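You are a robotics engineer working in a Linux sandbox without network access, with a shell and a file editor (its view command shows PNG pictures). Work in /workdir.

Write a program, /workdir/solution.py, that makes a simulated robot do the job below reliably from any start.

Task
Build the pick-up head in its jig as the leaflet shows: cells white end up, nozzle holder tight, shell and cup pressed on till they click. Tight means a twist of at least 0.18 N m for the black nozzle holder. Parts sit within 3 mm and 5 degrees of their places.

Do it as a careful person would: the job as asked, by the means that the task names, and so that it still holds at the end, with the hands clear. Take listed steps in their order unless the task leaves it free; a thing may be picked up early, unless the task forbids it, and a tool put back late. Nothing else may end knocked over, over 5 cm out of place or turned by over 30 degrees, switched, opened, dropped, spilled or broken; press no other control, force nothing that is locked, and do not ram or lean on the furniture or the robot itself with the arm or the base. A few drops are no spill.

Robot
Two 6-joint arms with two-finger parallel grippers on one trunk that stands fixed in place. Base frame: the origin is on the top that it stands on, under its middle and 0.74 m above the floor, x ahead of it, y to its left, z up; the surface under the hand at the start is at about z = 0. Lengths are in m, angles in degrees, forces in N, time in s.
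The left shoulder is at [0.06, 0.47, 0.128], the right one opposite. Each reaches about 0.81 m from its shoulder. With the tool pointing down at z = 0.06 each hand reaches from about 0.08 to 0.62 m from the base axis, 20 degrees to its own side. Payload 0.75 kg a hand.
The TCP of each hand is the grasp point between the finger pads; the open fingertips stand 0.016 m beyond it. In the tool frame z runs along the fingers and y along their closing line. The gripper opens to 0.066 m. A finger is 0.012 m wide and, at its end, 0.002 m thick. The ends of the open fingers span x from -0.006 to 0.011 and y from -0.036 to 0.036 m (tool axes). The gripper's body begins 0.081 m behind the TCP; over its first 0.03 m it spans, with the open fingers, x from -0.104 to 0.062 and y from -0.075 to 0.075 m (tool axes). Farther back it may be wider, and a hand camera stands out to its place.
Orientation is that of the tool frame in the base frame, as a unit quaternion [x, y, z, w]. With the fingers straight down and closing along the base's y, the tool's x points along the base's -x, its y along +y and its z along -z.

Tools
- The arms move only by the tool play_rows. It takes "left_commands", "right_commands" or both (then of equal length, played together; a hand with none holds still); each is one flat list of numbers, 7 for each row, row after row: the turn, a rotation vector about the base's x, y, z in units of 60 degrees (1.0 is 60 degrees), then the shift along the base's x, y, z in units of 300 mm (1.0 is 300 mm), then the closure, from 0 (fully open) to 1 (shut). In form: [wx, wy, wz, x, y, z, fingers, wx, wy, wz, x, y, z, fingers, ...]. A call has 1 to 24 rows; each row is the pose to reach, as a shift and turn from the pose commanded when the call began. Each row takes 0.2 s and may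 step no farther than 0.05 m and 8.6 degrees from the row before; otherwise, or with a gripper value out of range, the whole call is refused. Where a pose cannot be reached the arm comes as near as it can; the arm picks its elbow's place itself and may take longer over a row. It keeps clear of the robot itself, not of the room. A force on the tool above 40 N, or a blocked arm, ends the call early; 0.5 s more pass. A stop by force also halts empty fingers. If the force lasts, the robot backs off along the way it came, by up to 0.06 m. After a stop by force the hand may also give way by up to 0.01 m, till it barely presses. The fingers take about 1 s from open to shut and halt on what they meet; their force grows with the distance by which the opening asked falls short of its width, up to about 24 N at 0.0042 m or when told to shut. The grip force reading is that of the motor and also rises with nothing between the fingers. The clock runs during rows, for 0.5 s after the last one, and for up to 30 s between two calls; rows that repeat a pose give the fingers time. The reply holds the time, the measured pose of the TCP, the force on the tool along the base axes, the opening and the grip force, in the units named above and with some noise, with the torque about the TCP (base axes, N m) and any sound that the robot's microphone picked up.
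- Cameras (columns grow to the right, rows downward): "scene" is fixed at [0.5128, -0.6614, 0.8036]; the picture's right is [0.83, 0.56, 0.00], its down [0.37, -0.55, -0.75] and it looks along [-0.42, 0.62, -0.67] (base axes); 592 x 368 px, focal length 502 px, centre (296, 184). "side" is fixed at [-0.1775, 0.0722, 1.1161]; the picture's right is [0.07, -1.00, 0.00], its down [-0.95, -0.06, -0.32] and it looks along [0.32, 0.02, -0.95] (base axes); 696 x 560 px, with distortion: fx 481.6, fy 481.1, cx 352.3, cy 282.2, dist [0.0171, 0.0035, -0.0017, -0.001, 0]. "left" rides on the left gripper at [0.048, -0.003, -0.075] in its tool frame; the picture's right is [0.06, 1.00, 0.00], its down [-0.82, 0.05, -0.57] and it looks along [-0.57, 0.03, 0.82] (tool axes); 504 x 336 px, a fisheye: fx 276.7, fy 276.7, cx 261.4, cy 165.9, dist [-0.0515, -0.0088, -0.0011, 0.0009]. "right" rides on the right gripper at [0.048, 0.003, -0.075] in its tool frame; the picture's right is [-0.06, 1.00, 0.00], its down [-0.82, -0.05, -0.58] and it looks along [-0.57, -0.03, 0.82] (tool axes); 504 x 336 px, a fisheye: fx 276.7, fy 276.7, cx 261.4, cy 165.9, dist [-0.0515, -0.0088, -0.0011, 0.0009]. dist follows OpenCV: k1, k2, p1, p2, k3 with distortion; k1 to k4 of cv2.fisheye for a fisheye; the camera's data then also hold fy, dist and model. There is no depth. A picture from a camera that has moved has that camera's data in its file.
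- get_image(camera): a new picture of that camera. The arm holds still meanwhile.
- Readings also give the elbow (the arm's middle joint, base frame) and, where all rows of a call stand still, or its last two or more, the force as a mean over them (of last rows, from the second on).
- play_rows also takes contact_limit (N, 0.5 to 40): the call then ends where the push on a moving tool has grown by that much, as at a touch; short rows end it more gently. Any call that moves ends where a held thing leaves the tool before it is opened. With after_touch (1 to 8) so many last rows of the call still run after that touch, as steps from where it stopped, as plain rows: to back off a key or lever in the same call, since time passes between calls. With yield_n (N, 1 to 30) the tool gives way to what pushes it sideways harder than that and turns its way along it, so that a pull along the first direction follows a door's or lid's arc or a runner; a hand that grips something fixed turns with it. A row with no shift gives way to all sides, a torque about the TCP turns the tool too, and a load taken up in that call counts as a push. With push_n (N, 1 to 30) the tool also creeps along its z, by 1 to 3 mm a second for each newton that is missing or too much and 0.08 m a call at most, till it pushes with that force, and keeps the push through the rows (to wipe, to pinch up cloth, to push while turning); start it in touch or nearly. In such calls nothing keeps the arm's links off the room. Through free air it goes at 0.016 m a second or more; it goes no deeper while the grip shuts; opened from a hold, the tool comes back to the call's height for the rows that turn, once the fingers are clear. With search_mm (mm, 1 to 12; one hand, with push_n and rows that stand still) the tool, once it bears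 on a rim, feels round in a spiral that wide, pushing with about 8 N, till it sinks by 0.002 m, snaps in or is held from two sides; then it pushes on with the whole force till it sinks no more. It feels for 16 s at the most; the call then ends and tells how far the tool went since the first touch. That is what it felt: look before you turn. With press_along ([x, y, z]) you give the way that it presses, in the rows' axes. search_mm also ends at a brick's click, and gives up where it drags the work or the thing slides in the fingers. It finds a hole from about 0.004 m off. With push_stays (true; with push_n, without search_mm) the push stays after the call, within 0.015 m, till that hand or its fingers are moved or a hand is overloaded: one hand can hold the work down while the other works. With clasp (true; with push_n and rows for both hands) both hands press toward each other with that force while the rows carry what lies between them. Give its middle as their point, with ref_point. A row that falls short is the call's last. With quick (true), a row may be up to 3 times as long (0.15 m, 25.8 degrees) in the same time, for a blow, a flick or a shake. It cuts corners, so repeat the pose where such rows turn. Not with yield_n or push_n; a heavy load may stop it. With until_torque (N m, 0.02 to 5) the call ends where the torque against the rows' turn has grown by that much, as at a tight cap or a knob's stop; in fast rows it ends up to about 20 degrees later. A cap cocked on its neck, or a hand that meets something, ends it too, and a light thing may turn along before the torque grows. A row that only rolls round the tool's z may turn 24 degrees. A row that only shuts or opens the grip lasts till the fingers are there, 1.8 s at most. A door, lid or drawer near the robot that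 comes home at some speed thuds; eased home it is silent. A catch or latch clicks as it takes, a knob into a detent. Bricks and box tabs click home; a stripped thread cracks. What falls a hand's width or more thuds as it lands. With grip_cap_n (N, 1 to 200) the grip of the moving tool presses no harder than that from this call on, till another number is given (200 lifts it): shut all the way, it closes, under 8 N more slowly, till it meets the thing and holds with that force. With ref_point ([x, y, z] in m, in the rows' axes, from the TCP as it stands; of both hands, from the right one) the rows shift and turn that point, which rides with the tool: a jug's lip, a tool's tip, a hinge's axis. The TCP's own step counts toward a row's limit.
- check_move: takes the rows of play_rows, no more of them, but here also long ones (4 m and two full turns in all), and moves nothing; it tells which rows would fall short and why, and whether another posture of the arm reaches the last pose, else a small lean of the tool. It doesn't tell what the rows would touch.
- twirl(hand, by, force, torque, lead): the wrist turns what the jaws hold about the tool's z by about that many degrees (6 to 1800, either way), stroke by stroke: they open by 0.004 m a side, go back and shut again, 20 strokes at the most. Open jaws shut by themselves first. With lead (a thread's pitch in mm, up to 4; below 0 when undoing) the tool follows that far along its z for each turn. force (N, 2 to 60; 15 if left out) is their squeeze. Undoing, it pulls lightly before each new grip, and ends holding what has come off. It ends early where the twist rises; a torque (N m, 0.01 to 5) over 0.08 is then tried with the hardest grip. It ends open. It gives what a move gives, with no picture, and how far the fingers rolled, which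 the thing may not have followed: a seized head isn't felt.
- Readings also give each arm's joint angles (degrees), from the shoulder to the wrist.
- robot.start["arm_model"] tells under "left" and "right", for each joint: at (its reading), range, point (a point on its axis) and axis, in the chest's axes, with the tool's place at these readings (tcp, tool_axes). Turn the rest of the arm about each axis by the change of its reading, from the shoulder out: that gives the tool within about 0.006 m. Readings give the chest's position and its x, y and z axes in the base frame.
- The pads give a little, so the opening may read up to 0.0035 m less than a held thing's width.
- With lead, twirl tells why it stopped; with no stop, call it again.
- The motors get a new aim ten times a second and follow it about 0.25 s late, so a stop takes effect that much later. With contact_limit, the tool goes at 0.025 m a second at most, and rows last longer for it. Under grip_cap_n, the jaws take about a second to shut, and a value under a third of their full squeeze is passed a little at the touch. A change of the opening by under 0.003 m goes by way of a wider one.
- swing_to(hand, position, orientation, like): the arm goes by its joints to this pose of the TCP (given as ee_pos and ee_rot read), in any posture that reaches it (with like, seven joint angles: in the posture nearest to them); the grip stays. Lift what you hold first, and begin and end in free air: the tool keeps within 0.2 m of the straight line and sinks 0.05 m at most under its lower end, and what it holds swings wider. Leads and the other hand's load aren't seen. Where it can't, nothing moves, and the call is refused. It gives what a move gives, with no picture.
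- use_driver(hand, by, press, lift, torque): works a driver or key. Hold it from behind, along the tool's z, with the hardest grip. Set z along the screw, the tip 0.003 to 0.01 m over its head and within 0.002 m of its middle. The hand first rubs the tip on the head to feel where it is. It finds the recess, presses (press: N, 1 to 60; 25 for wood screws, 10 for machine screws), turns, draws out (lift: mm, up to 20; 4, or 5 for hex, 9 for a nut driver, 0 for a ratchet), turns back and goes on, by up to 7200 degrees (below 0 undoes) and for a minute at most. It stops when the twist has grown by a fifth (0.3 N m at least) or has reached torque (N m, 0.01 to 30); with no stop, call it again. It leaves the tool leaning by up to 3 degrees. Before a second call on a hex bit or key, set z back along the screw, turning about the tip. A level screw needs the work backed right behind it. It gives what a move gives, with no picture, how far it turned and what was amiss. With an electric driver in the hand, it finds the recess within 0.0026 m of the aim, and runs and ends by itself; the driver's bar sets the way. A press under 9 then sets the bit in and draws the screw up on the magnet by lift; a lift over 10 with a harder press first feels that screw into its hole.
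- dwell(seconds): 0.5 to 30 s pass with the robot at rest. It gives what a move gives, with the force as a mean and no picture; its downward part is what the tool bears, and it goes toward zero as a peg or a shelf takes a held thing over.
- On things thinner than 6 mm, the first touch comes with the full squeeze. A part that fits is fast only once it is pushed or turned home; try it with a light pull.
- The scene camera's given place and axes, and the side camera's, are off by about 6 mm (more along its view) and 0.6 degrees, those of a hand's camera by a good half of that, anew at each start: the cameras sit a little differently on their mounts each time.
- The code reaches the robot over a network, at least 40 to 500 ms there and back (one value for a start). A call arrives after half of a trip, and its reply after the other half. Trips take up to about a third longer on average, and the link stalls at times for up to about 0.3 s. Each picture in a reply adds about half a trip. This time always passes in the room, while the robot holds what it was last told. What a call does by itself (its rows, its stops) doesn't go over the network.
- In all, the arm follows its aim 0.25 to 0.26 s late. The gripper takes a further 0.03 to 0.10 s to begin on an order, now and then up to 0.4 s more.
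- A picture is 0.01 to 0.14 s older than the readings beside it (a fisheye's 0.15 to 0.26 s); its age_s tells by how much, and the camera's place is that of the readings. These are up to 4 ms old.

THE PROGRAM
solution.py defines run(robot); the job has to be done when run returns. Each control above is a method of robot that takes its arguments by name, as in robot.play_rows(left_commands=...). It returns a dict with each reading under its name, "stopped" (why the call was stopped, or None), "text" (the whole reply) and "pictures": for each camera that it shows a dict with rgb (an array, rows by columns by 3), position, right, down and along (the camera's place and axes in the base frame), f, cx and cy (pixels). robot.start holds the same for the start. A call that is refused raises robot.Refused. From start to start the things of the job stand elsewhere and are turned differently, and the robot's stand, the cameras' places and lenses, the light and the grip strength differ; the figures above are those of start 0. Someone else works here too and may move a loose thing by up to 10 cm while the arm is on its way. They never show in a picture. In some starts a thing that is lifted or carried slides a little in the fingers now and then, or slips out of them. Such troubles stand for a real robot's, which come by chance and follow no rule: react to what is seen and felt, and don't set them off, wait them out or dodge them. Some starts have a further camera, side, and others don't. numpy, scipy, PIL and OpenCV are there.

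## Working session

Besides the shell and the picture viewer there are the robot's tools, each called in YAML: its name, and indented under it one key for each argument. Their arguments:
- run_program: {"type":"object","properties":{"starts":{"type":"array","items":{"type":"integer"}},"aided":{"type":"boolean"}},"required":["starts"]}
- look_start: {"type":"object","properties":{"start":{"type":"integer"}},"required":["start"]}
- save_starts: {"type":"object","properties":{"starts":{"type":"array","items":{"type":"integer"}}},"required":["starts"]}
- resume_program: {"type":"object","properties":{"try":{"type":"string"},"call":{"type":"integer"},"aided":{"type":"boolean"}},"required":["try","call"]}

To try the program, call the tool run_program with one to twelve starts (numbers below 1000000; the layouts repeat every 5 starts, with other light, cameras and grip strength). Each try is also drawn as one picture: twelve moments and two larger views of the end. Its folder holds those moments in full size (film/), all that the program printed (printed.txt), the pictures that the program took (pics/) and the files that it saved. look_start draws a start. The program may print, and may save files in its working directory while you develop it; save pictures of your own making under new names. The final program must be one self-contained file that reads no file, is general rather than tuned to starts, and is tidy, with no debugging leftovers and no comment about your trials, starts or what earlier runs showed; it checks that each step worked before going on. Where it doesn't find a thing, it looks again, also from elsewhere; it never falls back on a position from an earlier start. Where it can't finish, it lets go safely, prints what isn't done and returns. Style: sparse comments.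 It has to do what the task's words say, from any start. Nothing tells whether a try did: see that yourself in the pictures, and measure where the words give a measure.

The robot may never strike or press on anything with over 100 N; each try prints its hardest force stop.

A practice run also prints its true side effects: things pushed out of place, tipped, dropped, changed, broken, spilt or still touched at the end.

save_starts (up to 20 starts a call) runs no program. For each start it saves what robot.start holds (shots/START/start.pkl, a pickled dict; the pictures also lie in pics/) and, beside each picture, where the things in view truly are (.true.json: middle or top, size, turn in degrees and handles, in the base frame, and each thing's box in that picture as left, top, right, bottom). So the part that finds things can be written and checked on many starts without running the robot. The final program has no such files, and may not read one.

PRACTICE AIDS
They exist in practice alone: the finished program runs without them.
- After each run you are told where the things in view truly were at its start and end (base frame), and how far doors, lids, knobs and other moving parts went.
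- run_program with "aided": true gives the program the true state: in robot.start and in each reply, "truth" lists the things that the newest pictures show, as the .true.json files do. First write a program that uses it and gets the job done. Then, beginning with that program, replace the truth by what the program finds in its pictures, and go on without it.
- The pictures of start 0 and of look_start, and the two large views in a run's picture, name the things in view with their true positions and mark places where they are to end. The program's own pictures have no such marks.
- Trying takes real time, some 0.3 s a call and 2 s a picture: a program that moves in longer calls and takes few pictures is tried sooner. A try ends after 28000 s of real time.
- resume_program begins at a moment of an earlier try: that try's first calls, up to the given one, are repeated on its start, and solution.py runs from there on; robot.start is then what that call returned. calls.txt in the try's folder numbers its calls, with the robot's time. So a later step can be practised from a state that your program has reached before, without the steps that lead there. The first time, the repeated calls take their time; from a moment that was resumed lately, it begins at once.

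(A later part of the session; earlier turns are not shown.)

```bash
cd /workdir; cut -c1-170 runs/017_start0/say.txt | grep -v look | sed -n '1,/pick shell/p' | grep -v step;  cut -c1-170 runs/017_start0/say.txt | sed -n '/pick shell/,$p'
```

```text
== checkpoint cell call 30
pick cell left 0.01 lean 0.0 yaw 252.90349361995084
 at grasp [-0.43  0.96  0.45  0.24 -0.11 -0.13]
 held 0.0132 24.0 [ 1.5   0.   43.09] [ 0.14 -0.  ]
 lifted 0.0132 [ 0.86  1.52 33.06 -0.19 -0.19  0.18]
insert cell 0.0
 hover [-1.8  -0.71 -0.33 -0.19  0.26 -0.2 ] [ 0.1 -1.1  1.8]
 hover [ 1.01  1.01 -2.13  0.06  0.    0.22] [-0.6 -0.5  1.3]
 hover [ 0.49  0.32 -2.75  0.22  0.01 -0.11] [0.3 2.5 0.8]
True
 result [  0.     0.05   0.29  -0.72  -0.5  120.03] [([0.015, 0.256, 0.029], 0), ([0.149, 0.099, 0.039], 0)]
== checkpoint cell call 65
pick cell left 0.63 lean 11.999999999999986 yaw 242.81643453034894
 at grasp [-0.01  1.6   0.14  0.13  0.13 -0.43]
 at grasp [ 0.83  0.41  0.66 -0.23  0.04 -0.36]
 held 0.013 23.8 [-7.42 -0.   41.98] [11.79  0.  ]
 lifted 0.013 [-0.53  0.5  31.63 -0.33 -0.03 -0.1 ]
insert cell 0.08
 hover [-0.35  0.68 -3.6   0.22 -0.1  -0.01] [ 0.  -1.3  2.1]
True
 result [  0.35   0.12   0.6   -0.47  -0.17 130.25] [([0.15, 0.08, 0.039], 0), ([0.149, 0.099, 0.039], 0)]
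== checkpoint pump call 98
pick pump left 1.39 lean 0.0 yaw 252.9822532192125
 at grasp [ 0.53  1.   -0.76  0.02  0.23  0.37]
 held 0.0147 24.3 [ 0.46  0.   44.32] [ 0.12 -0.  ]
 lifted 0.0147 [-0.19  0.2  30.69  0.08  0.13  0.24]
insert pump 1.35
 hover [-0.35  0.08 -1.28  0.85 -0.43 -0.05] [ 0.4 -1.5  2.1]
True
 result [  -0.59    0.85    0.64    1.06    0.69 -150.  ] [([0.13, 0.091, 0.04], 0)]
== checkpoint shell call 132
pick shell left 0.07 lean 0.0 yaw 355.24328908029815
pick shell left 0.07 lean 0.0 yaw 355.24328908029815
 look41 c134 [-0.17 -0.33  0.16  0.09  0.    0.08] jig:0.80 shel:0.95 end :0.87 seal:0.44 pump:0.70 cell:0.83 cell:0.91 
 look42 c136 [-0.15 -0.04 -0.44  0.1   0.01  0.03] jig:0.76 shel:0.92 end :0.93 seal:0.62 pump:0.76 cell:0.85 cell:0.86 
 look43 c138 [-0.08 -0.19  0.06  0.01  0.04 -0.13] jig:0.81 shel:0.91 end :0.85 pump:0.81 cell:0.84 cell:0.75 
 at grasp [-0.91  0.37  1.14  0.04 -0.08  0.02]
 held 0.045 24.4 [ 1.51 -0.   46.53] [0.03 0.  ]
 lifted 0.045 [ 0.62  0.09 44.66  0.2   0.16 -0.04]
 look44 c142 [ 0.23  0.13 -0.08  0.08 -0.06  0.18] shel:0.93 jig:0.68 end :0.93 seal:0.53 pump:0.70 cell:0.82 cell:0.80 held [ 1.28 -0.11 46.3 ] [0.09 0.18]
insert shell 0.05
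 look45 c144 [ 0.24  0.02  0.47 -0.09  0.03 -0.02] shel:0.74 jig:0.90 end :0.80 seal:0.78 nozz:0.96 pump:0.00 cup:0.92 held [ 1.48 -0.1  46.19] [-0.04  0.14]
 look46 c146 [ 0.2  -0.05  0.05 -0.02  0.05 -0.06] shel:0.85 jig:0.90 end :0.83 seal:0.67 nozz:1.00 held [ 1.46 -0.09 46.17] [-0.01  0.13]
 look47 c148 [-0.13  0.16 -0.03 -0.04  0.05 -0.04] shel:0.86 jig:0.81 end :0.90 seal:0.68 nozz:0.87 held [ 2.26 -0.08 49.28] [-1.17  0.11]
 look48 c150 [-0.35 -0.21 -0.27 -0.03  0.04  0.01] shel:0.89 jig:0.94 seal:0.79 held [ 2.27 -0.07 49.33] [-1.21  0.1 ]
 hover [-1.48 -1.15 -0.19  0.08 -0.08 -0.2 ] [ 1.4 -1.1  1.9]
 hover [ 0.68  0.13 -1.6   0.07 -0.1   0.16] [ 0.  -1.8  1.2]
 look49 c153 [-0.13  0.05  0.11  0.02 -0.01 -0.01] shel:0.89 jig:0.89 seal:0.71 held [ 2.27 -0.06 49.35] [-1.22  0.09]
  step [0.63 0.26 4.49] [ 0.  -1.8  1.2] None | 
  step [0.44 1.14 1.55] [-1.   1.9  1.5] None | 
  step [0.42 1.81 0.09] [0.4 3.9 2.4] None | 
  step [ 0.42  1.51 -0.  ] [-0.9  4.   4.5] None | 
 hover [ 0.45  0.05 -2.52  0.33  0.02  0.04] [ 0.3 -2.4  0.9]
  step [0.43 0.33 3.48] [ 0.3 -2.4  0.9] None | 
  step [ 0.49 -0.29  2.82] [ 0.6 -0.9  2.3] None | 
  step [ 0.49 -0.1   2.52] [ 0.7 -1.1  2.2] None | 
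  step [0.21 0.39 0.92] [ 0.2 -0.7  1.5] None | 
  step [ 0.34  0.51 -0.59] [ 0.  -2.1  2.4] None | 
  step [-0.15  0.6  -2.91] [0.  0.7 1.1] None | 
  step [-0.01 -0.31 -4.6 ] [-0.2 -0.6  1.7] None | 
  step [ 0.12 -0.52 -5.99] [0.4 0.  2.7] None | 
  step [ 0.15 -0.73 -6.27] [1.  0.8 4.8] None | 
True
  press [ 0.79 -0.33 48.87] [ 1.4 -1.7  9. ] None | heard: snap
True
 look50 c170 [ 0.09  0.22 -0.06 -0.03 -0.09  0.01] jig:0.78 shel:0.92 seal:0.69 nozz:0.81 
 result [-0.18 -0.32 -0.05  0.07  0.48  0.05] [([0.14, 0.09, 0.055], 0)]
== checkpoint filter call 170
pick filter left 0.98 lean 0.0 yaw 272.8864594603484
 look51 c172 [-0.69 -0.78  0.39 -0.18 -0.02  0.2 ] rack:1.00 jig:0.77 shel:0.00 nozz:1.00 filt:1.00 
 look52 c174 [-0.41 -0.09 -0.16  0.   -0.01 -0.09] rack:1.00 jig:0.68 filt:0.82 
 look53 c176 [-0.01  0.19 -0.08 -0.01  0.05  0.03] rack:0.95 jig:0.74 filt:0.84 
 at grasp [ 0.75 -0.13  0.76  0.14  0.44 -0.02]
 held 0.0127 24.0 [ 3.   0.  28.9] [ 0.25 -0.  ]
 lifted 0.0127 [-0.55  0.61 23.94  0.4   0.08 -0.24]
 look54 c180 [ 0.04  0.1   0.11  0.04 -0.06  0.01] filt:0.96 rack:0.99 jig:0.74 held [ 2.43  0.14 29.88] [2.14 0.02]
insert filter 0.11
 look55 c182 [ 0.62 -0.62 -0.23 -0.09  0.06  0.08] filt:0.92 rack:1.00 jig:0.91 shel:0.75 seal:0.67 cup:0.96 held [ 2.08  0.03 29.84] [2.33 0.03]
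 look56 c184 [-0.1  -0.07 -0.1   0.08  0.09 -0.03] filt:0.92 rack:1.00 jig:0.95 shel:0.83 seal:0.57 cup:0.92 held [ 2.04  0.08 30.04] [ 2.71 -0.03]
 hover [-1.11 -1.1   0.34 -0.09  0.26 -0.17] [-0.3 -0.6  3.1]
 hover [ 0.49 -1.35  0.28 -0.09 -0.15 -0.02] [ 1.3 -1.3  3.3]
 hover [-0.54 -0.77 -0.34  0.14 -0.03 -0.02] [ 1.4 -0.4  3.5]
 look57 c188 [ 0.29 -0.02  0.01 -0.02  0.01 -0.09] filt:0.96 rack:0.93 jig:0.95 shel:0.78 seal:0.58 cup:0.92 held [ 2.01  0.1  30.14] [ 2.82 -0.13]
  step [-0.23 -0.73  5.72] [ 1.4 -0.4  3.5] None | 
  step [-0.84  0.23  2.89] [-0.2 -2.2  2.6] None | 
  step [-0.73 -0.07  2.4 ] [ 0.1 -0.1  3. ] None | 
  step [-0.88 -0.77  0.32] [-0.3 -0.1  2.6] None | 
  step [-0.06 -0.69 -0.68] [-0.2 -1.6  2.5] None | 
  step [ 0.37  0.09 -2.8 ] [-0.2 -1.8  3. ] None | 
  step [ 0.56  0.19 -4.59] [-0.4 -0.6  1.8] None | 
  step [ 0.41  0.06 -5.9 ] [ 1.  -2.2  2.5] None | 
  step [ 0.28  0.47 -7.39] [ 0.6 -2.8  1.9] None | 
  step [ 0.34  0.43 -8.8 ] [-0.5 -1.6  2.7] None | 
True
 look58 c201 [-0.02 -0.    0.12 -0.02  0.02  0.02] rack:1.00 jig:0.92 shel:0.75 seal:0.63 filt:0.74 cup:0.96 
 result [  0.16   0.2   -1.82  -0.08  -1.35 119.85] [([0.139, 0.09, 0.088], 0)]
== checkpoint ring call 201
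pick seal ring left 1.26 lean 0.0 yaw 287.6218900431951
 look59 c203 [-1.24  0.14  0.39  0.01  0.02  0.2 ] jig:0.81 seal:0.90 cup:0.97 
 look60 c205 [-0.52 -0.25 -0.1   0.1  -0.09 -0.07] jig:0.81 seal:0.87 cup:0.98 
 look61 c207 [-0.14  0.08 -0.18  0.03  0.01 -0.03] jig:0.95 seal:0.85 cup:0.88 
 at grasp [ 0.11  0.06 -0.72 -0.06  0.06 -0.06]
 held 0.0352 7.5 [ 3.22  0.   11.69] [-0.02 -0.  ]
 lifted 0.0225 [-0.83  1.11 13.4   0.7   0.24 -0.06]
 look62 c211 [ 0.18 -0.04 -0.03 -0.02  0.01  0.06] seal:0.00 jig:0.86 cup:0.85 held [ 3.22  0.   11.69] [-0.02 -0.  ]
insert seal ring 3.27
```

```bash
cd /workdir; ls; wc -l src/*.py; cat build.py; cat src/a_geom.py src/b_shapes.py
```

```text
ba.pkl
ba.py
ba0.pkl
build.py
cam.py
errm.py
explore.py
fing.py
jigba.py
kin.py
lst.py
mont.py
pics
plot.py
replay.py
runs
shots
solution.py
src
start0
t1.py
t2.py
t3.py
t4.py
t5.py
t6.py
t7.py
v
x_all.py
x_cell.py
x_id.py
x_lib.py
x_survey.py
   79 src/a_geom.py
  109 src/b_shapes.py
  167 src/c_view.py
  195 src/d_arm.py
  271 src/e_map.py
   95 src/f_room.py
  138 src/g_job.py
  188 src/h_job.py
   55 src/z_dev.py
 1297 total
import sys,glob,base64
main=sys.argv[1] if len(sys.argv)>1 else None
fs=[f for f in sorted(glob.glob('src/*.py')) if 'z_dev' not in f]
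s=''.join(open(f).read() for f in fs)
if main:
    s+=open('src/z_dev.py').read()
    if len(sys.argv)>2: s+='STATE = %r\n'%base64.b64encode(open(sys.argv[2],'rb').read())
    s+=open(main).read()
open('solution.py','w').write(s)
"""Builds the pick-up head: cells, pump, shell, filter, seal ring, nozzle holder and cup.

The parts are tracked as solid models in the hand cameras. Every picture refines a map of the
parts and a model of how far each hand truly is from its readings.
"""
from collections import namedtuple

import cv2
import numpy as np
from scipy.spatial.transform import Rotation

MM = 0.001
DEG = np.pi / 180
UP = np.array([0.0, 0.0, 1.0])


def skew(v):
    return np.array([[0, -v[2], v[1]], [v[2], 0, -v[0]], [-v[1], v[0], 0]])


def rot(w):
    angle = np.linalg.norm(w)
    if angle < 1e-12:
        return np.eye(3)
    k = skew(np.asarray(w) / angle)
    return np.eye(3) + np.sin(angle) * k + (1 - np.cos(angle)) * k @ k


def rotvec(R):
    return Rotation.from_matrix(R).as_rotvec()


def unit(v):
    return v / (np.linalg.norm(v, axis=-1, keepdims=True) + 1e-12)


def wrap(angle, period=2 * np.pi):
    return (angle + period / 2) % period - period / 2


def frame(p=(0, 0, 0), R=np.eye(3)):
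    T = np.eye(4)
    T[:3, :3], T[:3, 3] = R, p
    return T


def inv(T):
    return frame(-T[:3, :3].T @ T[:3, 3], T[:3, :3].T)


def apply(T, X):
    return np.asarray(X) @ T[:3, :3].T + T[:3, 3]


def nudged(T, d):
    """T shifted by d[:3] and turned about its own origin by d[3:], in the outer axes."""
    return frame(T[:3, 3] + d[:3], rot(d[3:]) @ T[:3, :3])


def gap(A, B):
    """The nudge that takes B to A."""
    return np.r_[A[:3, 3] - B[:3, 3], rotvec(A[:3, :3] @ B[:3, :3].T)]


def lever(r):
    """Maps a nudge to the nudge that it gives a point r away."""
    M = np.eye(6)
    M[:3, 3:] = -skew(r)
    return M


def standing(x, y, yaw=0.0, z=0.0):
    return frame([x, y, z], rot(UP * yaw))


def heading(T):
    return np.arctan2(T[1, 0], T[0, 0])


# Colours under the light that gives the table its colour here.
COLOURS = dict(table=(168, 138, 112), steel=(112, 109, 105), grey=(122, 119, 116), blue=(40, 60, 96),
               hole=(14, 13, 13), white=(178, 171, 165), purple=(78, 38, 118), black=(36, 34, 31),
               yellow=(172, 147, 52), green=(45, 115, 60), red=(140, 47, 30), brass=(150, 108, 28),
               mirror=(70, 70, 75), bore=(50, 46, 42))
MATERIALS = list(COLOURS)


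def tone(rgb):
    """Log brightness and two log colour ratios."""
    v = np.log(np.asarray(rgb, np.float32) + 10)
    return np.stack([v.mean(-1), v[..., 0] - v[..., 1], v[..., 2] - v[..., 1]], -1)


PLAIN_TABLE = tone((165, 138, 115))
TABLE, WHITE, MIRROR = (MATERIALS.index(m) for m in ("table", "white", "mirror"))
TONES = tone(list(COLOURS.values()))
SPREADS = np.c_[np.full(len(TONES), 0.4), np.repeat(0.06 + 0.17 * np.hypot(*TONES[:, 1:].T)[:, None], 2, 1)]
SPREADS[[MATERIALS.index(m) for m in ("steel", "bore")], 0] = 0.6
SPREADS[[MATERIALS.index(m) for m in ("hole", "black", "bore")], 1:] = 0.12
SPREADS[TABLE] = 0.5, 0.075, 0.075
SPREADS[MIRROR] = 1.5, 1, 1


class Solid:
    """An upright prism or cone with a rounded rectangle for its section; sizes are given in mm."""

    def __init__(self, material, z0, z1, r, r_top=None, half=(0, 0), at=(0, 0), bore=0, sunk=False):
        self.material = MATERIALS.index(material)
        self.z0, self.z1, self.r = z0 * MM, z1 * MM, r * MM
        self.slope = 0.0 if r_top is None else (r_top - r) / (z1 - z0)
        self.half, self.at = np.array(half) * MM, np.array(at) * MM
        self.bore, self.flat = bore * MM, z1 - z0 < 0.3
        self.rims = (self.z1,) if self.flat or sunk else (self.z1, self.z0)
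        a = np.linspace(0, 2 * np.pi, 24 if r else 4, endpoint=False)
        n = np.c_[np.cos(a), np.sin(a)]
        self.normals = np.vstack([np.c_[n, np.full(len(n), -self.slope)], UP, -UP])
        self.limits = np.r_[n @ self.at + abs(n) @ self.half + self.r - self.slope * self.z0, self.z1, -self.z0]
        self.middle = np.r_[self.at, (self.z0 + self.z1) / 2]
        self.reach = np.hypot(np.hypot(*self.half) + max(self.r, self.radius(self.z1)), (self.z1 - self.z0) / 2)

    def radius(self, z):
        return self.r + self.slope * (z - self.z0)

    def distance(self, X):
        side = np.linalg.norm((abs(X[..., :2] - self.at) - self.half).clip(0), axis=-1) - self.radius(X[..., 2].clip(self.z0, self.z1))
        end = np.maximum(self.z0 - X[..., 2], X[..., 2] - self.z1)
        return np.hypot(side.clip(0), end.clip(0)) + np.maximum(side, end).clip(None, 0)

    def cast(self, eye, rays):
        """Distance along each ray to this solid, and whether it meets an end face."""
        depth, on_end = np.full(len(rays), np.inf), np.zeros(len(rays), bool)
        to = self.middle - eye
        near = np.flatnonzero(to @ to - (rays @ to) ** 2 < self.reach ** 2 * 1.05)
        if len(near):
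            rate = rays[near] @ self.normals.T
            t = (self.limits - self.normals @ eye) / np.where(abs(rate) < 1e-9, 1e-9, rate)
            enter, leave = np.where(rate < -1e-9, t, -np.inf), np.where(rate < -1e-9, np.inf, t).min(1)
            first = enter.max(1)
            inside = [np.hypot(*(eye + rays[near] * t[:, None])[:, :2].T) < self.bore for t in (first, leave.clip(-9, 9))]
            depth[near] = np.where((first < leave) & (first > 0) & ~(inside[0] & inside[1]), first, np.inf)
            on_end[near] = enter.argmax(1) >= len(self.normals) - 2
        return depth, on_end

    def edges(self, eye, step):
        """Points and tangents along the rims and along the outline seen from the eye."""
        signs = np.array([[1, 1], [-1, 1], [-1, -1], [1, -1]])
        spine, normal = [], []
        arcs = int(self.radius(self.middle[2]) * np.pi / 2 / step + 0.7)
        for k in range(4):
            a, b = signs[k - 1] * self.half, signs[k] * self.half
            count = int(np.linalg.norm(b - a) / step)
            spine += [a + (b - a) * ((np.arange(count) + 0.5) / max(count, 1))[:, None], np.tile(b, (arcs, 1))]
            normal += [np.full(count, k), k + (np.arange(arcs) + 0.5) / max(arcs, 1)]
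        spine, a = np.vstack(spine) + self.at, np.concatenate(normal) * np.pi / 2
        n = np.c_[np.cos(a), np.sin(a)]
        rims = [(self.radius(z), z) for z in self.rims] + [(self.bore, z) for z in self.rims if self.bore]
        points = [np.c_[spine + n * r, np.full(len(n), z)] for r, z in rims]
        tangents = [np.c_[-n[:, 1], n[:, 0], 0 * a]] * len(rims)
        count = int((self.z1 - self.z0) / step)
        if count:
            a = (np.arange(180) + 0.5) * 2 * DEG
            n = np.c_[np.cos(a), np.sin(a)]
            spine = self.at + np.sign(n) * self.half
            facing = ((eye[:2] - spine) * n).sum(1) > self.radius(eye[2])
            z = self.z0 + (self.z1 - self.z0) * (np.arange(count) + 0.5) / count
            for i in np.flatnonzero(facing != np.roll(facing, 1)):
                points.append(np.c_[spine[i] + n[i] * self.radius(z)[:, None], z])
                tangents.append(np.tile(unit(np.r_[n[i] * self.slope, 1]), (count, 1)))
        return np.vstack(points), np.vstack(tangents)


SHAPES = {
    "jig": [Solid("steel", 0, 8, 0, half=(49.6, 59.6), sunk=True)]
    + [Solid("blue", 8, 16.2, 0, half=(4.85, 17.9), at=(s * 28.45, 0)) for s in (-1, 1)]
    + [Solid("blue", 8, 16.2, 0, half=(17.9, 4.85), at=(0, s * 28.45)) for s in (-1, 1)],
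    "end plate": [Solid("grey", 0, 13, 4.5, half=(18.5, 18.5), sunk=True), Solid("grey", 13, 19.2, 0, half=(20.2, 20.2), sunk=True),
                  Solid("hole", 19.2, 19.25, 7.26, at=(9.6, 9.5)), Solid("hole", 19.2, 19.25, 7.26, at=(9.6, -9.5)),
                  Solid("hole", 19.2, 19.25, 8.0, at=(-9.4, 0))],
    "rack": [Solid("blue", 0, 13, 0, half=(90, 19.9))],
    "rest": [Solid("blue", 0, 4, 27), Solid("blue", 4, 12, 14), Solid("blue", 12, 16, 9)],
    "cell": [Solid("purple", 0, 39.5, 7.1), Solid("white", 39.5, 49.2, 7.1)],
    "pump": [Solid("mirror", 0, 26.6, 7.7), Solid("black", 26.6, 46, 7.7), Solid("black", 46, 52, 2.5)],
    "shell": [Solid("white", 0, 56.1, 4.5, half=(18.4, 18.4)), Solid("white", 56.1, 70, 12.3), Solid("bore", 70, 70.05, 7.2)],
    "filter": [Solid("yellow", 0, 24, 7)],
    "seal ring": [Solid("green", 0.6, 4.4, 17.8, bore=12.8)],
    "nozzle holder": [Solid("black", 0, 22, 16.2), Solid("black", 22, 44.2, 8.6, 7.2), Solid("brass", 44.2, 51, 3.3)],
    "cup": [Solid("red", 0, 9.2, 7.1), Solid("red", 9.2, 18, 7.1, 8.4)],
}
```

```bash
cd /workdir; cat src/c_view.py src/d_arm.py
```

```text
class View:
    """One picture, its lens and the pose of its camera."""

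    def __init__(self, picture):
        self.rgb = picture["rgb"]
        axes = np.array([picture["right"], picture["down"], picture["along"]], float).T
        self.pose = frame(picture["position"], Rotation.from_matrix(axes).as_matrix())
        self.focal = np.array([picture["f"], picture.get("fy", picture["f"])])
        self.centre = np.array([picture["cx"], picture["cy"]])
        self.k = np.r_[picture.get("dist", []), np.zeros(5)]
        self.fisheye = picture.get("model") == "fisheye"
        self.smooth = cv2.GaussianBlur(self.rgb.astype(np.float32), (0, 0), 0.7)
        self.clear = np.zeros(self.rgb.shape[:2], np.uint8)
        self.clear[3:-3, 3:-3] = 1
        if self.fisheye:
            rows, cols = np.indices(self.clear.shape)
            self.clear[np.hypot(cols - self.centre[0], rows - self.centre[1]) > 0.93 * self.focal[0]] = 0
        self.tones = tone(self.smooth)
        self.tones -= self.table_cast().astype(np.float32)

    def table_cast(self):
        """How the table's tone in this picture differs from the usual one."""
        off = self.tones[::4, ::4][self.clear[::4, ::4] > 0] - PLAIN_TABLE
        cast = np.zeros(3)
        for width in (0.2, 0.12, 0.07, 0.05):
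            near = (np.hypot(*(off - cast)[:, 1:].T) < width) & (abs(off[:, 0]) < 0.6)
            if near.sum() > 50:
                cast = np.median(off[near], 0)
        return cast

    def pixels(self, X):
        """Pixels of points given in the camera's axes."""
        k = self.k
        if self.fisheye:
            r = np.hypot(X[..., 0], X[..., 1]) + 1e-12
            t = np.minimum(np.arctan2(r, X[..., 2]), 1.4)
            s = t * t
            bent = t * (1 + s * (k[0] + s * (k[1] + s * (k[2] + s * k[3]))))
            return X[..., :2] * (bent / r)[..., None] * self.focal + self.centre
        x, y = np.moveaxis(X[..., :2] / np.maximum(X[..., 2:], 1e-3), -1, 0)
        s = np.minimum(x * x + y * y, 2)
        g = 1 + s * (k[0] + s * (k[1] + s * k[4]))
        bent = [x * g + 2 * k[2] * x * y + k[3] * (s + 2 * x * x), y * g + k[2] * (s + 2 * y * y) + 2 * k[3] * x * y]
        return np.stack(bent, -1) * self.focal + self.centre

    def project(self, X):
        return self.pixels(apply(inv(self.pose), X))

    def rays(self, uv):
        aim = (np.asarray(uv, float) - self.centre) / self.focal
        m = aim
        for _ in range(6):
            t = np.linalg.norm(m, axis=-1, keepdims=True) + 1e-12
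            X = np.concatenate([m * np.sin(t) / t, np.cos(t)] if self.fisheye else [m, np.ones_like(t)], -1)
            m = m + aim - (self.pixels(X) - self.centre) / self.focal
        return unit(X) @ self.pose[:3, :3].T

    def ground(self, uv, z):
        ray, eye = self.rays(uv), self.pose[:3, 3]
        return eye + ray * ((z - eye[2]) / np.minimum(ray[..., 2], -1e-3))[..., None]

    @staticmethod
    def sample(image, uv, mode=cv2.INTER_LINEAR):
        if not uv.size:
            return np.zeros(uv.shape[:-1] + image.shape[2:], image.dtype)
        count = uv.size // 2
        grid = np.resize(np.clip(uv, -9, 9999).astype(np.float32), (count // 256 + 1, 256, 2))
        values = cv2.remap(image, grid, None, mode).reshape((-1,) + image.shape[2:])
        return values[:count].reshape(uv.shape[:-1] + image.shape[2:])

    def sees(self, uv):
        return self.sample(self.clear, uv, cv2.INTER_NEAREST) > 0

    def normals(self, X, tangents):
        uv = self.project(X)
        t = unit(self.project(X + 1e-4 * tangents) - uv)
        return uv, np.stack([-t[..., 1], t[..., 0]], -1)

    def slopes(self, X, normals, origin):
        """How far each point goes along its normal in the picture for a nudge about the origin."""
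        uv = self.project(X)
        g = np.stack([((self.project(X + 1e-5 * e) - uv) * normals).sum(1) / 1e-5 for e in np.eye(3)], 1)
        return np.c_[g, np.cross(X - origin, g)]


def likeness(tones, material):
    return np.exp(-0.5 * (((tones - TONES[material]) / SPREADS[material]) ** 2).sum(-1) - 2.0 * (material == MIRROR))


def contrast(tones, inner, outer):
    """From 1 where the tones are those of the inner material to -1 where they are the outer one's."""
    a, b = likeness(tones, inner), likeness(tones, outer)
    return (a - b) / (a + b + 0.01)


class Edges:
    """The visible edges of a body, with the materials that lie on their two sides."""

    def __init__(self, view, body, others=(), spacing=3.0):
        eye = view.pose[:3, 3]
        near = apply(inv(body.pose), eye)
        found = [s.edges(near, spacing * np.linalg.norm(s.middle - near) / view.focal[0]) for s in body.solids]
        self.view = view
        self.local, self.tangents = (np.vstack(part) for part in zip(*found))
        self.source = np.concatenate([np.full(len(X), i) for i, (X, _) in enumerate(found)])
        self.inner = self.outer = self.outward = self.source
        self.keep(view.sees(view.project(self.placed(body.pose)[0])))
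        X, t = self.placed(body.pose)
        uv, n = view.normals(X, t)
        rays = view.rays(np.vstack([uv - 1.8 * n, uv + 1.8 * n, uv]))
        solids = [(b, s) for b in [body] + [b for b in others if b is not body] for s in b.solids]
        depth, hit, on_end = np.full(len(rays), np.inf), np.full(len(rays), -1), np.zeros(len(rays), bool)
        for i, (b, solid) in enumerate(solids):
            d, end = solid.cast(apply(inv(b.pose), eye), rays @ b.pose[:3, :3])
            nearer = d < depth
            depth[nearer], hit[nearer], on_end[nearer] = d[nearer], i, end[nearer]
        depth, hit, on_end = (a.reshape(3, -1) for a in (depth, hit, on_end))
        self.inner, self.outer = np.array([s.material for _, s in solids] + [0])[hit[:2]]
        own = hit[:2] == self.source
        self.outward = own[0] * 1.0 - own[1]
        ahead = np.linalg.norm(X - eye, axis=1) - depth
        crease = (self.inner == WHITE) & own.all(0) & (on_end[0] != on_end[1])
        distinct = (((TONES[self.inner] - TONES[self.outer]) / SPREADS[self.inner]) ** 2).sum(1) > 2
        distinct |= (self.inner == MIRROR) != (self.outer == MIRROR)
        self.keep(own.any(0) & (ahead[2] < 2 * MM) & (own | (ahead[:2] < 4 * MM)).all(0) & (distinct | crease))

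    def __len__(self):
        return len(self.local)

    def keep(self, mask):
        for name in ("local", "tangents", "source", "inner", "outer", "outward"):
            setattr(self, name, getattr(self, name)[mask])

    def placed(self, pose):
        return apply(pose, self.local), self.tangents @ pose[:3, :3].T

    def agreement(self, pose, nudges, side=2.0):
        """How well the picture shows these edges for each nudge of the body's pose."""
        view = self.view
        R = Rotation.from_rotvec(nudges[:, 3:]).as_matrix() @ pose[:3, :3]
        X = self.local @ R.transpose(0, 2, 1) + (pose[:3, 3] + nudges[:, :3])[:, None]
        uv, n = view.normals(X, self.tangents @ R.transpose(0, 2, 1))
        a, b = (contrast(view.sample(view.tones, uv + s * n), self.inner, self.outer) for s in (-side, side))
        telling = self.inner != self.outer
        seen = view.sees(uv) & telling
        return ((a - b) / 2 * seen).sum(-1) / np.maximum(seen.sum(-1), 0.7 * telling.sum() + 2)

    def measure(self, pose, width):
        """The best matching edge in the picture within width pixels: place, normal and weight."""
        view = self.view
        uv, n = view.normals(*self.placed(pose))
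        s = np.arange(-width - 2, width + 2.01, 0.5)
        line = uv[:, None] + s[:, None] * n[:, None]
        rgb, tones = view.sample(view.smooth, line), view.sample(view.tones, line)
        inner, outer = self.inner[:, None], self.outer[:, None]
        side, same = contrast(tones, inner, outer), likeness(tones, inner) ** 0.3
        match = np.where(inner == outer, 0.6 * same[:, :-8] * same[:, 8:], (side[:, :-8] - side[:, 8:]) / 2)
        slope = np.linalg.norm(rgb[:, 2:] - rgb[:, :-2], axis=-1)
        a, b, c = slope[:, 2:-4], slope[:, 3:-3], slope[:, 4:-2]
        s, clear = s[4:-4], view.sees(line)
        merit = match.clip(0) * b / (b + 7) * (b >= a) * (b > c) * clear[:, :-8] * clear[:, 8:]
        pick = np.arange(len(uv)), (merit * np.exp(-0.5 * (s / width) ** 2)).argmax(1)
        a, b, c = a[pick], b[pick], c[pick]
        offset = s[pick[1]] + (0.25 * (a - c) / np.minimum(a - 2 * b + c, -1e-6)).clip(-0.25, 0.25)
        return uv + offset[:, None] * n, n, np.where(merit[pick] > 0.12, merit[pick], 0)




DOWN = np.diag([-1.0, 1.0, -1.0])
JOINTS = [0, 1, 3, 4, 5, 6]
FRICTION = np.array([0.18, 0.53, 0.4, 0.08, 0.19, 0.1]) * DEG
STIFFNESS = np.array([300, 300, 300, 40, 40, 40])
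FULL_OPENING = 0.066
TIP = 0.0165
# The left finger's outline in tool axes, from its pad: outer edge, end, inner edge, then the linkage behind.
FINGER = np.array([[18.7, 21.6, -30], [9.7, 0.2, 16.8], [-0.4, -0.1, 16.1], [-21, 5.7, -40],
                   [-27, 7, -55], [-30, 60, -60], [24, 40, -52], [27, 25, -38]]) * MM


class Trouble(Exception):
    pass


class Arm:
    """Moves one arm by its joints, and keeps the model of where its hand truly is."""

    def __init__(self, robot, name):
        self.robot, self.name = robot, name
        model, chest = robot.start["arm_model"][name], np.array(robot.start["chest position"])
        self.points = np.array(model["point"])[JOINTS] + chest
        self.shoulder = self.points[1]
        self.side = np.sign(self.shoulder[1])
        # The right arm counts some joints the other way round.
        self.sense = np.array([self.side, 1, 1, self.side, 1, self.side])
        self.home = np.radians(model["at"])[JOINTS] * self.sense
        self.limits = np.radians(model["range"])[JOINTS]
        self.axes = unit(np.array(model["axis"])[JOINTS]) * self.sense[:, None]
        self.tool = frame(model["tcp"] + chest, Rotation.from_matrix(np.array(model["tool_axes"]).T).as_matrix())
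        self.offsets, self.shift, self.slack = np.zeros(6), np.zeros(3), np.zeros(6)
        self.closure, self.load = 0.0, None
        self.read(robot.start)
        self.aim, self.heard = self.forward(self.q)[0], ""
        camera = inv(self.aim) @ View(robot.start["pictures"][name]).pose
        self.mount = frame([0.048, -0.003 * self.side, -0.075], camera[:3, :3])

    def read(self, reply):
        self.reply = reply
        pose = frame(reply[self.name + "_ee_pos"], Rotation.from_quat(reply[self.name + "_ee_rot"]).as_matrix())
        self.q = self.inverse(pose, np.radians(reply[self.name + "_joint angles"])[JOINTS] * self.sense)[0]
        self.opening = reply[self.name + "_opening"]
        self.force = np.array(reply[self.name + "_wrist_force"])

    def forward(self, q):
        T, points, axes = np.eye(4), [], []
        for angle, point, axis in zip(q - self.home, self.points, self.axes):
            points.append(apply(T, point)), axes.append(T[:3, :3] @ axis)
            R = rot(axis * angle)
            T = T @ frame(point - R @ point, R)
        T = T @ self.tool
        return T, np.vstack([np.cross(axes, T[:3, 3] - np.array(points)).T, np.transpose(axes)])

    def inverse(self, pose, q):
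        for _ in range(30):
            T, J = self.forward(q)
            miss = gap(pose, T)
            if abs(miss).max() < 1e-6:
                break
            step = np.linalg.solve(J.T @ J + 1e-6 * np.eye(6), J.T @ miss)
            q = q + step * min(1, 0.5 / abs(step).max())
        return q, abs(miss).max() < 1e-4

    def true_pose(self, q):
        return nudged(self.forward(q + self.offsets)[0], self.slack + np.r_[self.shift, 0, 0, 0])

    @property
    def pose(self):
        return self.true_pose(self.q)

    def joints_for(self, pose, near=None):
        """The joint readings at which the hand truly has this pose; None if it is out of reach."""
        if near is None:
            away = pose[:3, 3] - self.shoulder
            swing = -np.arctan2(away[1], away[0])
            near = np.array([swing, 0.2, 1.8, 0, 1.2, wrap(swing + heading(pose) + np.pi)])
        q, found = self.inverse(nudged(pose, -self.slack - np.r_[self.shift, 0, 0, 0]), near + self.offsets)
        q = q - self.offsets
        inside = (q > self.limits[:, 0] + 3 * DEG).all() and (q < self.limits[:, 1] - 3 * DEG).all()
        return q if found and inside and q[2] > 22 * DEG else None

    def line(self, start, end, step):
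        """Joint readings along a straight line between two sets of them."""
        a, b = self.forward(start)[0], self.forward(end)[0]
        count = int(max(np.linalg.norm(b[:3, 3] - a[:3, 3]) / step, abs(end - start)[[0, 3, 4, 5]].max() / (6 * DEG),
                        abs((end - start) @ [1, 0, 0, 0, 0, -1]) / (7 * DEG))) + 1
        path = []
        for t in np.arange(1, count + 1) / count:
            q = start + t * (end - start)
            path.append(self.inverse(frame(a[:3, 3] + t * (b - a)[:3, 3], self.forward(q)[0][:3, :3]), q)[0])
        return path

    def call(self, tool, **arguments):
        reply = getattr(self.robot, tool)(**arguments)
        self.heard += " ".join(line for line in reply["text"].splitlines() if "heard" in line)
        return reply

    def play(self, aims, **options):
        """Sends poses, as the readings would give them, for the motors to aim at."""
        rows = [np.r_[d[3:] / (60 * DEG), d[:3] / 0.3, self.closure] for d in (gap(T, self.aim) for T in aims)]
        self.read(self.call("play_rows", **{self.name + "_commands": np.ravel(rows).tolist()}, **options))
        self.aim = self.forward(self.q)[0] if self.reply["stopped"] else aims[-1]
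        return not self.reply["stopped"]

    def follow(self, path, trust=0.0):
        """Goes through these joint readings, with each aim led by what the joint's friction takes.

        In free air, the share `trust` of the miss at the end is put down to an error in the aim.
        """
        aim, last, way, goal = self.inverse(self.aim, self.q)[0], self.q, np.zeros(6), path[-1]
        while path:
            aims = [self.aim]
            while path and len(aims) < 20 and np.linalg.norm(gap(aims[-1], aims[0])[3:]) < 150 * DEG:
                q = path.pop(0)
                moving = abs(q - last) > 0.1 * DEG
                way, last = np.where(moving, np.sign(q - last), way), np.where(moving, q, last)
                aim = np.where(way != 0, q + way * FRICTION, aim)
                before = aims[-1]
                d = gap(self.forward(aim)[0], before)
                parts = int(max(np.linalg.norm(d[:3]) / 0.048, np.linalg.norm(d[3:]) / (8.4 * DEG))) + 1
                aims += [nudged(before, d * k / parts) for k in range(1, parts + 1)]
            if not self.play(aims[1:] + aims[-1:]):
                raise Trouble(f"the {self.name} arm was {self.reply['stopped']}")
        self.aim = self.forward(aim + trust * (self.q - goal).clip(-DEG, DEG))[0]

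    def reach(self, pose, near):
        q = self.joints_for(pose, near)
        if q is None:
            raise Trouble(f"the {self.name} arm cannot reach {pose[:3, 3].round(3)}")
        return q

    def glide(self, pose, step=0.03):
        self.follow(self.line(self.q, self.reach(pose, self.q), step))

    def come_down(self, pose, rise, step=0.004):
        """Comes down on a pose through free air from a little above it. Gives the miss."""
        end = self.reach(pose, self.q)
        top = self.reach(raised(pose, rise), end)
        self.follow(self.line(self.q, top, 0.008) + self.line(top, end, step), 0.4)
        return gap(self.pose, pose)

    def shove(self, shift):
        self.play([frame(shift * k) @ self.aim for k in (0.5, 1, 1)])

    def lean_on(self, point, force):
        """Makes the soft joints press straight down on a point with about this much more force."""
        T, J = self.forward(self.q + self.offsets)
        q = self.inverse(self.aim, self.q)[0] - force * (lever(point - T[:3, 3]) @ J)[2] / STIFFNESS
        self.play([self.forward(q)[0]] * 2)

    def grip(self, opening, force=200):
        self.closure = float(np.clip(1 - opening / FULL_OPENING, 0, 1))
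        self.play([self.aim] * 3, grip_cap_n=force)

    def picture(self):
        view = View(self.call("get_image", camera=self.name)["pictures"][self.name])
        view.arm, view.q, view.opening = self, self.q, self.opening
        return view

    def fingers(self, opening):
        return [(FINGER + [0, opening / 2, 0]) * [1, s, 1] for s in (-1, 1)]

    def mask_fingers(self, view):
        mask = np.zeros_like(view.clear)
        for corners in self.fingers(view.opening):
            X = np.linspace(corners, np.roll(corners, -1, 0), 6).transpose(1, 0, 2).reshape(-1, 3)
            cv2.fillPoly(mask, [view.pixels(apply(inv(self.mount), X)).round().astype(np.int32)], 1)
        mask[300:] = mask[170:, :100] = mask[170:, 420:] = 1
        view.clear[cv2.dilate(mask, np.ones((7, 7))) > 0] = 0

    def calibrate(self, views):
        """Finds how the camera sits on the hand from where the fingers' edges show."""
        nominal, d = self.mount, np.zeros(6)
        prior = np.diag(np.r_[4 * MM, 4 * MM, 6 * MM, np.full(3, 0.4 * DEG)] ** -2.0) * 4
        spans = [(0, np.linspace(0.3, 0.95, 14)), (1, np.linspace(0.2, 0.8, 6)), (2, np.linspace(0.04, 0.7, 16))]
        for width in (22, 14, 8, 5, 3, 2, 2):
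            A, b = prior.copy(), -prior @ d
            for view in views:
                view.pose = nudged(nominal, d)
                X, t = (np.vstack(part) for part in zip(*[
                    (c[i] + (c[i + 1] - c[i]) * along[:, None], np.tile((c[i + 1] - c[i]) * s, (len(along), 1)))
                    for s, c in zip((-1, 1), self.fingers(view.opening)) for i, along in spans]))
                uv, n = view.normals(X, unit(t))
                s = np.arange(-width - 1, width + 1.01, 0.25)
                shade = view.sample(view.smooth, uv[:, None] + s[:, None] * n[:, None]).mean(-1)
                rise = (shade[:, 4:] - shade[:, :-4]) * (shade[:, :-4] < 110)
                weight = (rise - 0.7 * rise.max(1, keepdims=True)).clip(0) * (abs(s[2:-2] - s[2:-2][rise.argmax(1), None]) < 1.3)
                miss = weight @ s[2:-2] / (weight.sum(1) + 1e-9)
                weight = (rise.max(1) > 8) / (1 + (miss / (width / 4)) ** 2) * 2 / width
                J = -view.slopes(X, n, view.pose[:3, 3])
                A, b = A + J.T @ (J * weight[:, None]), b + J.T @ (weight * miss)
            d = d + np.linalg.solve(A, b)
        self.mount = nudged(nominal, d)
```

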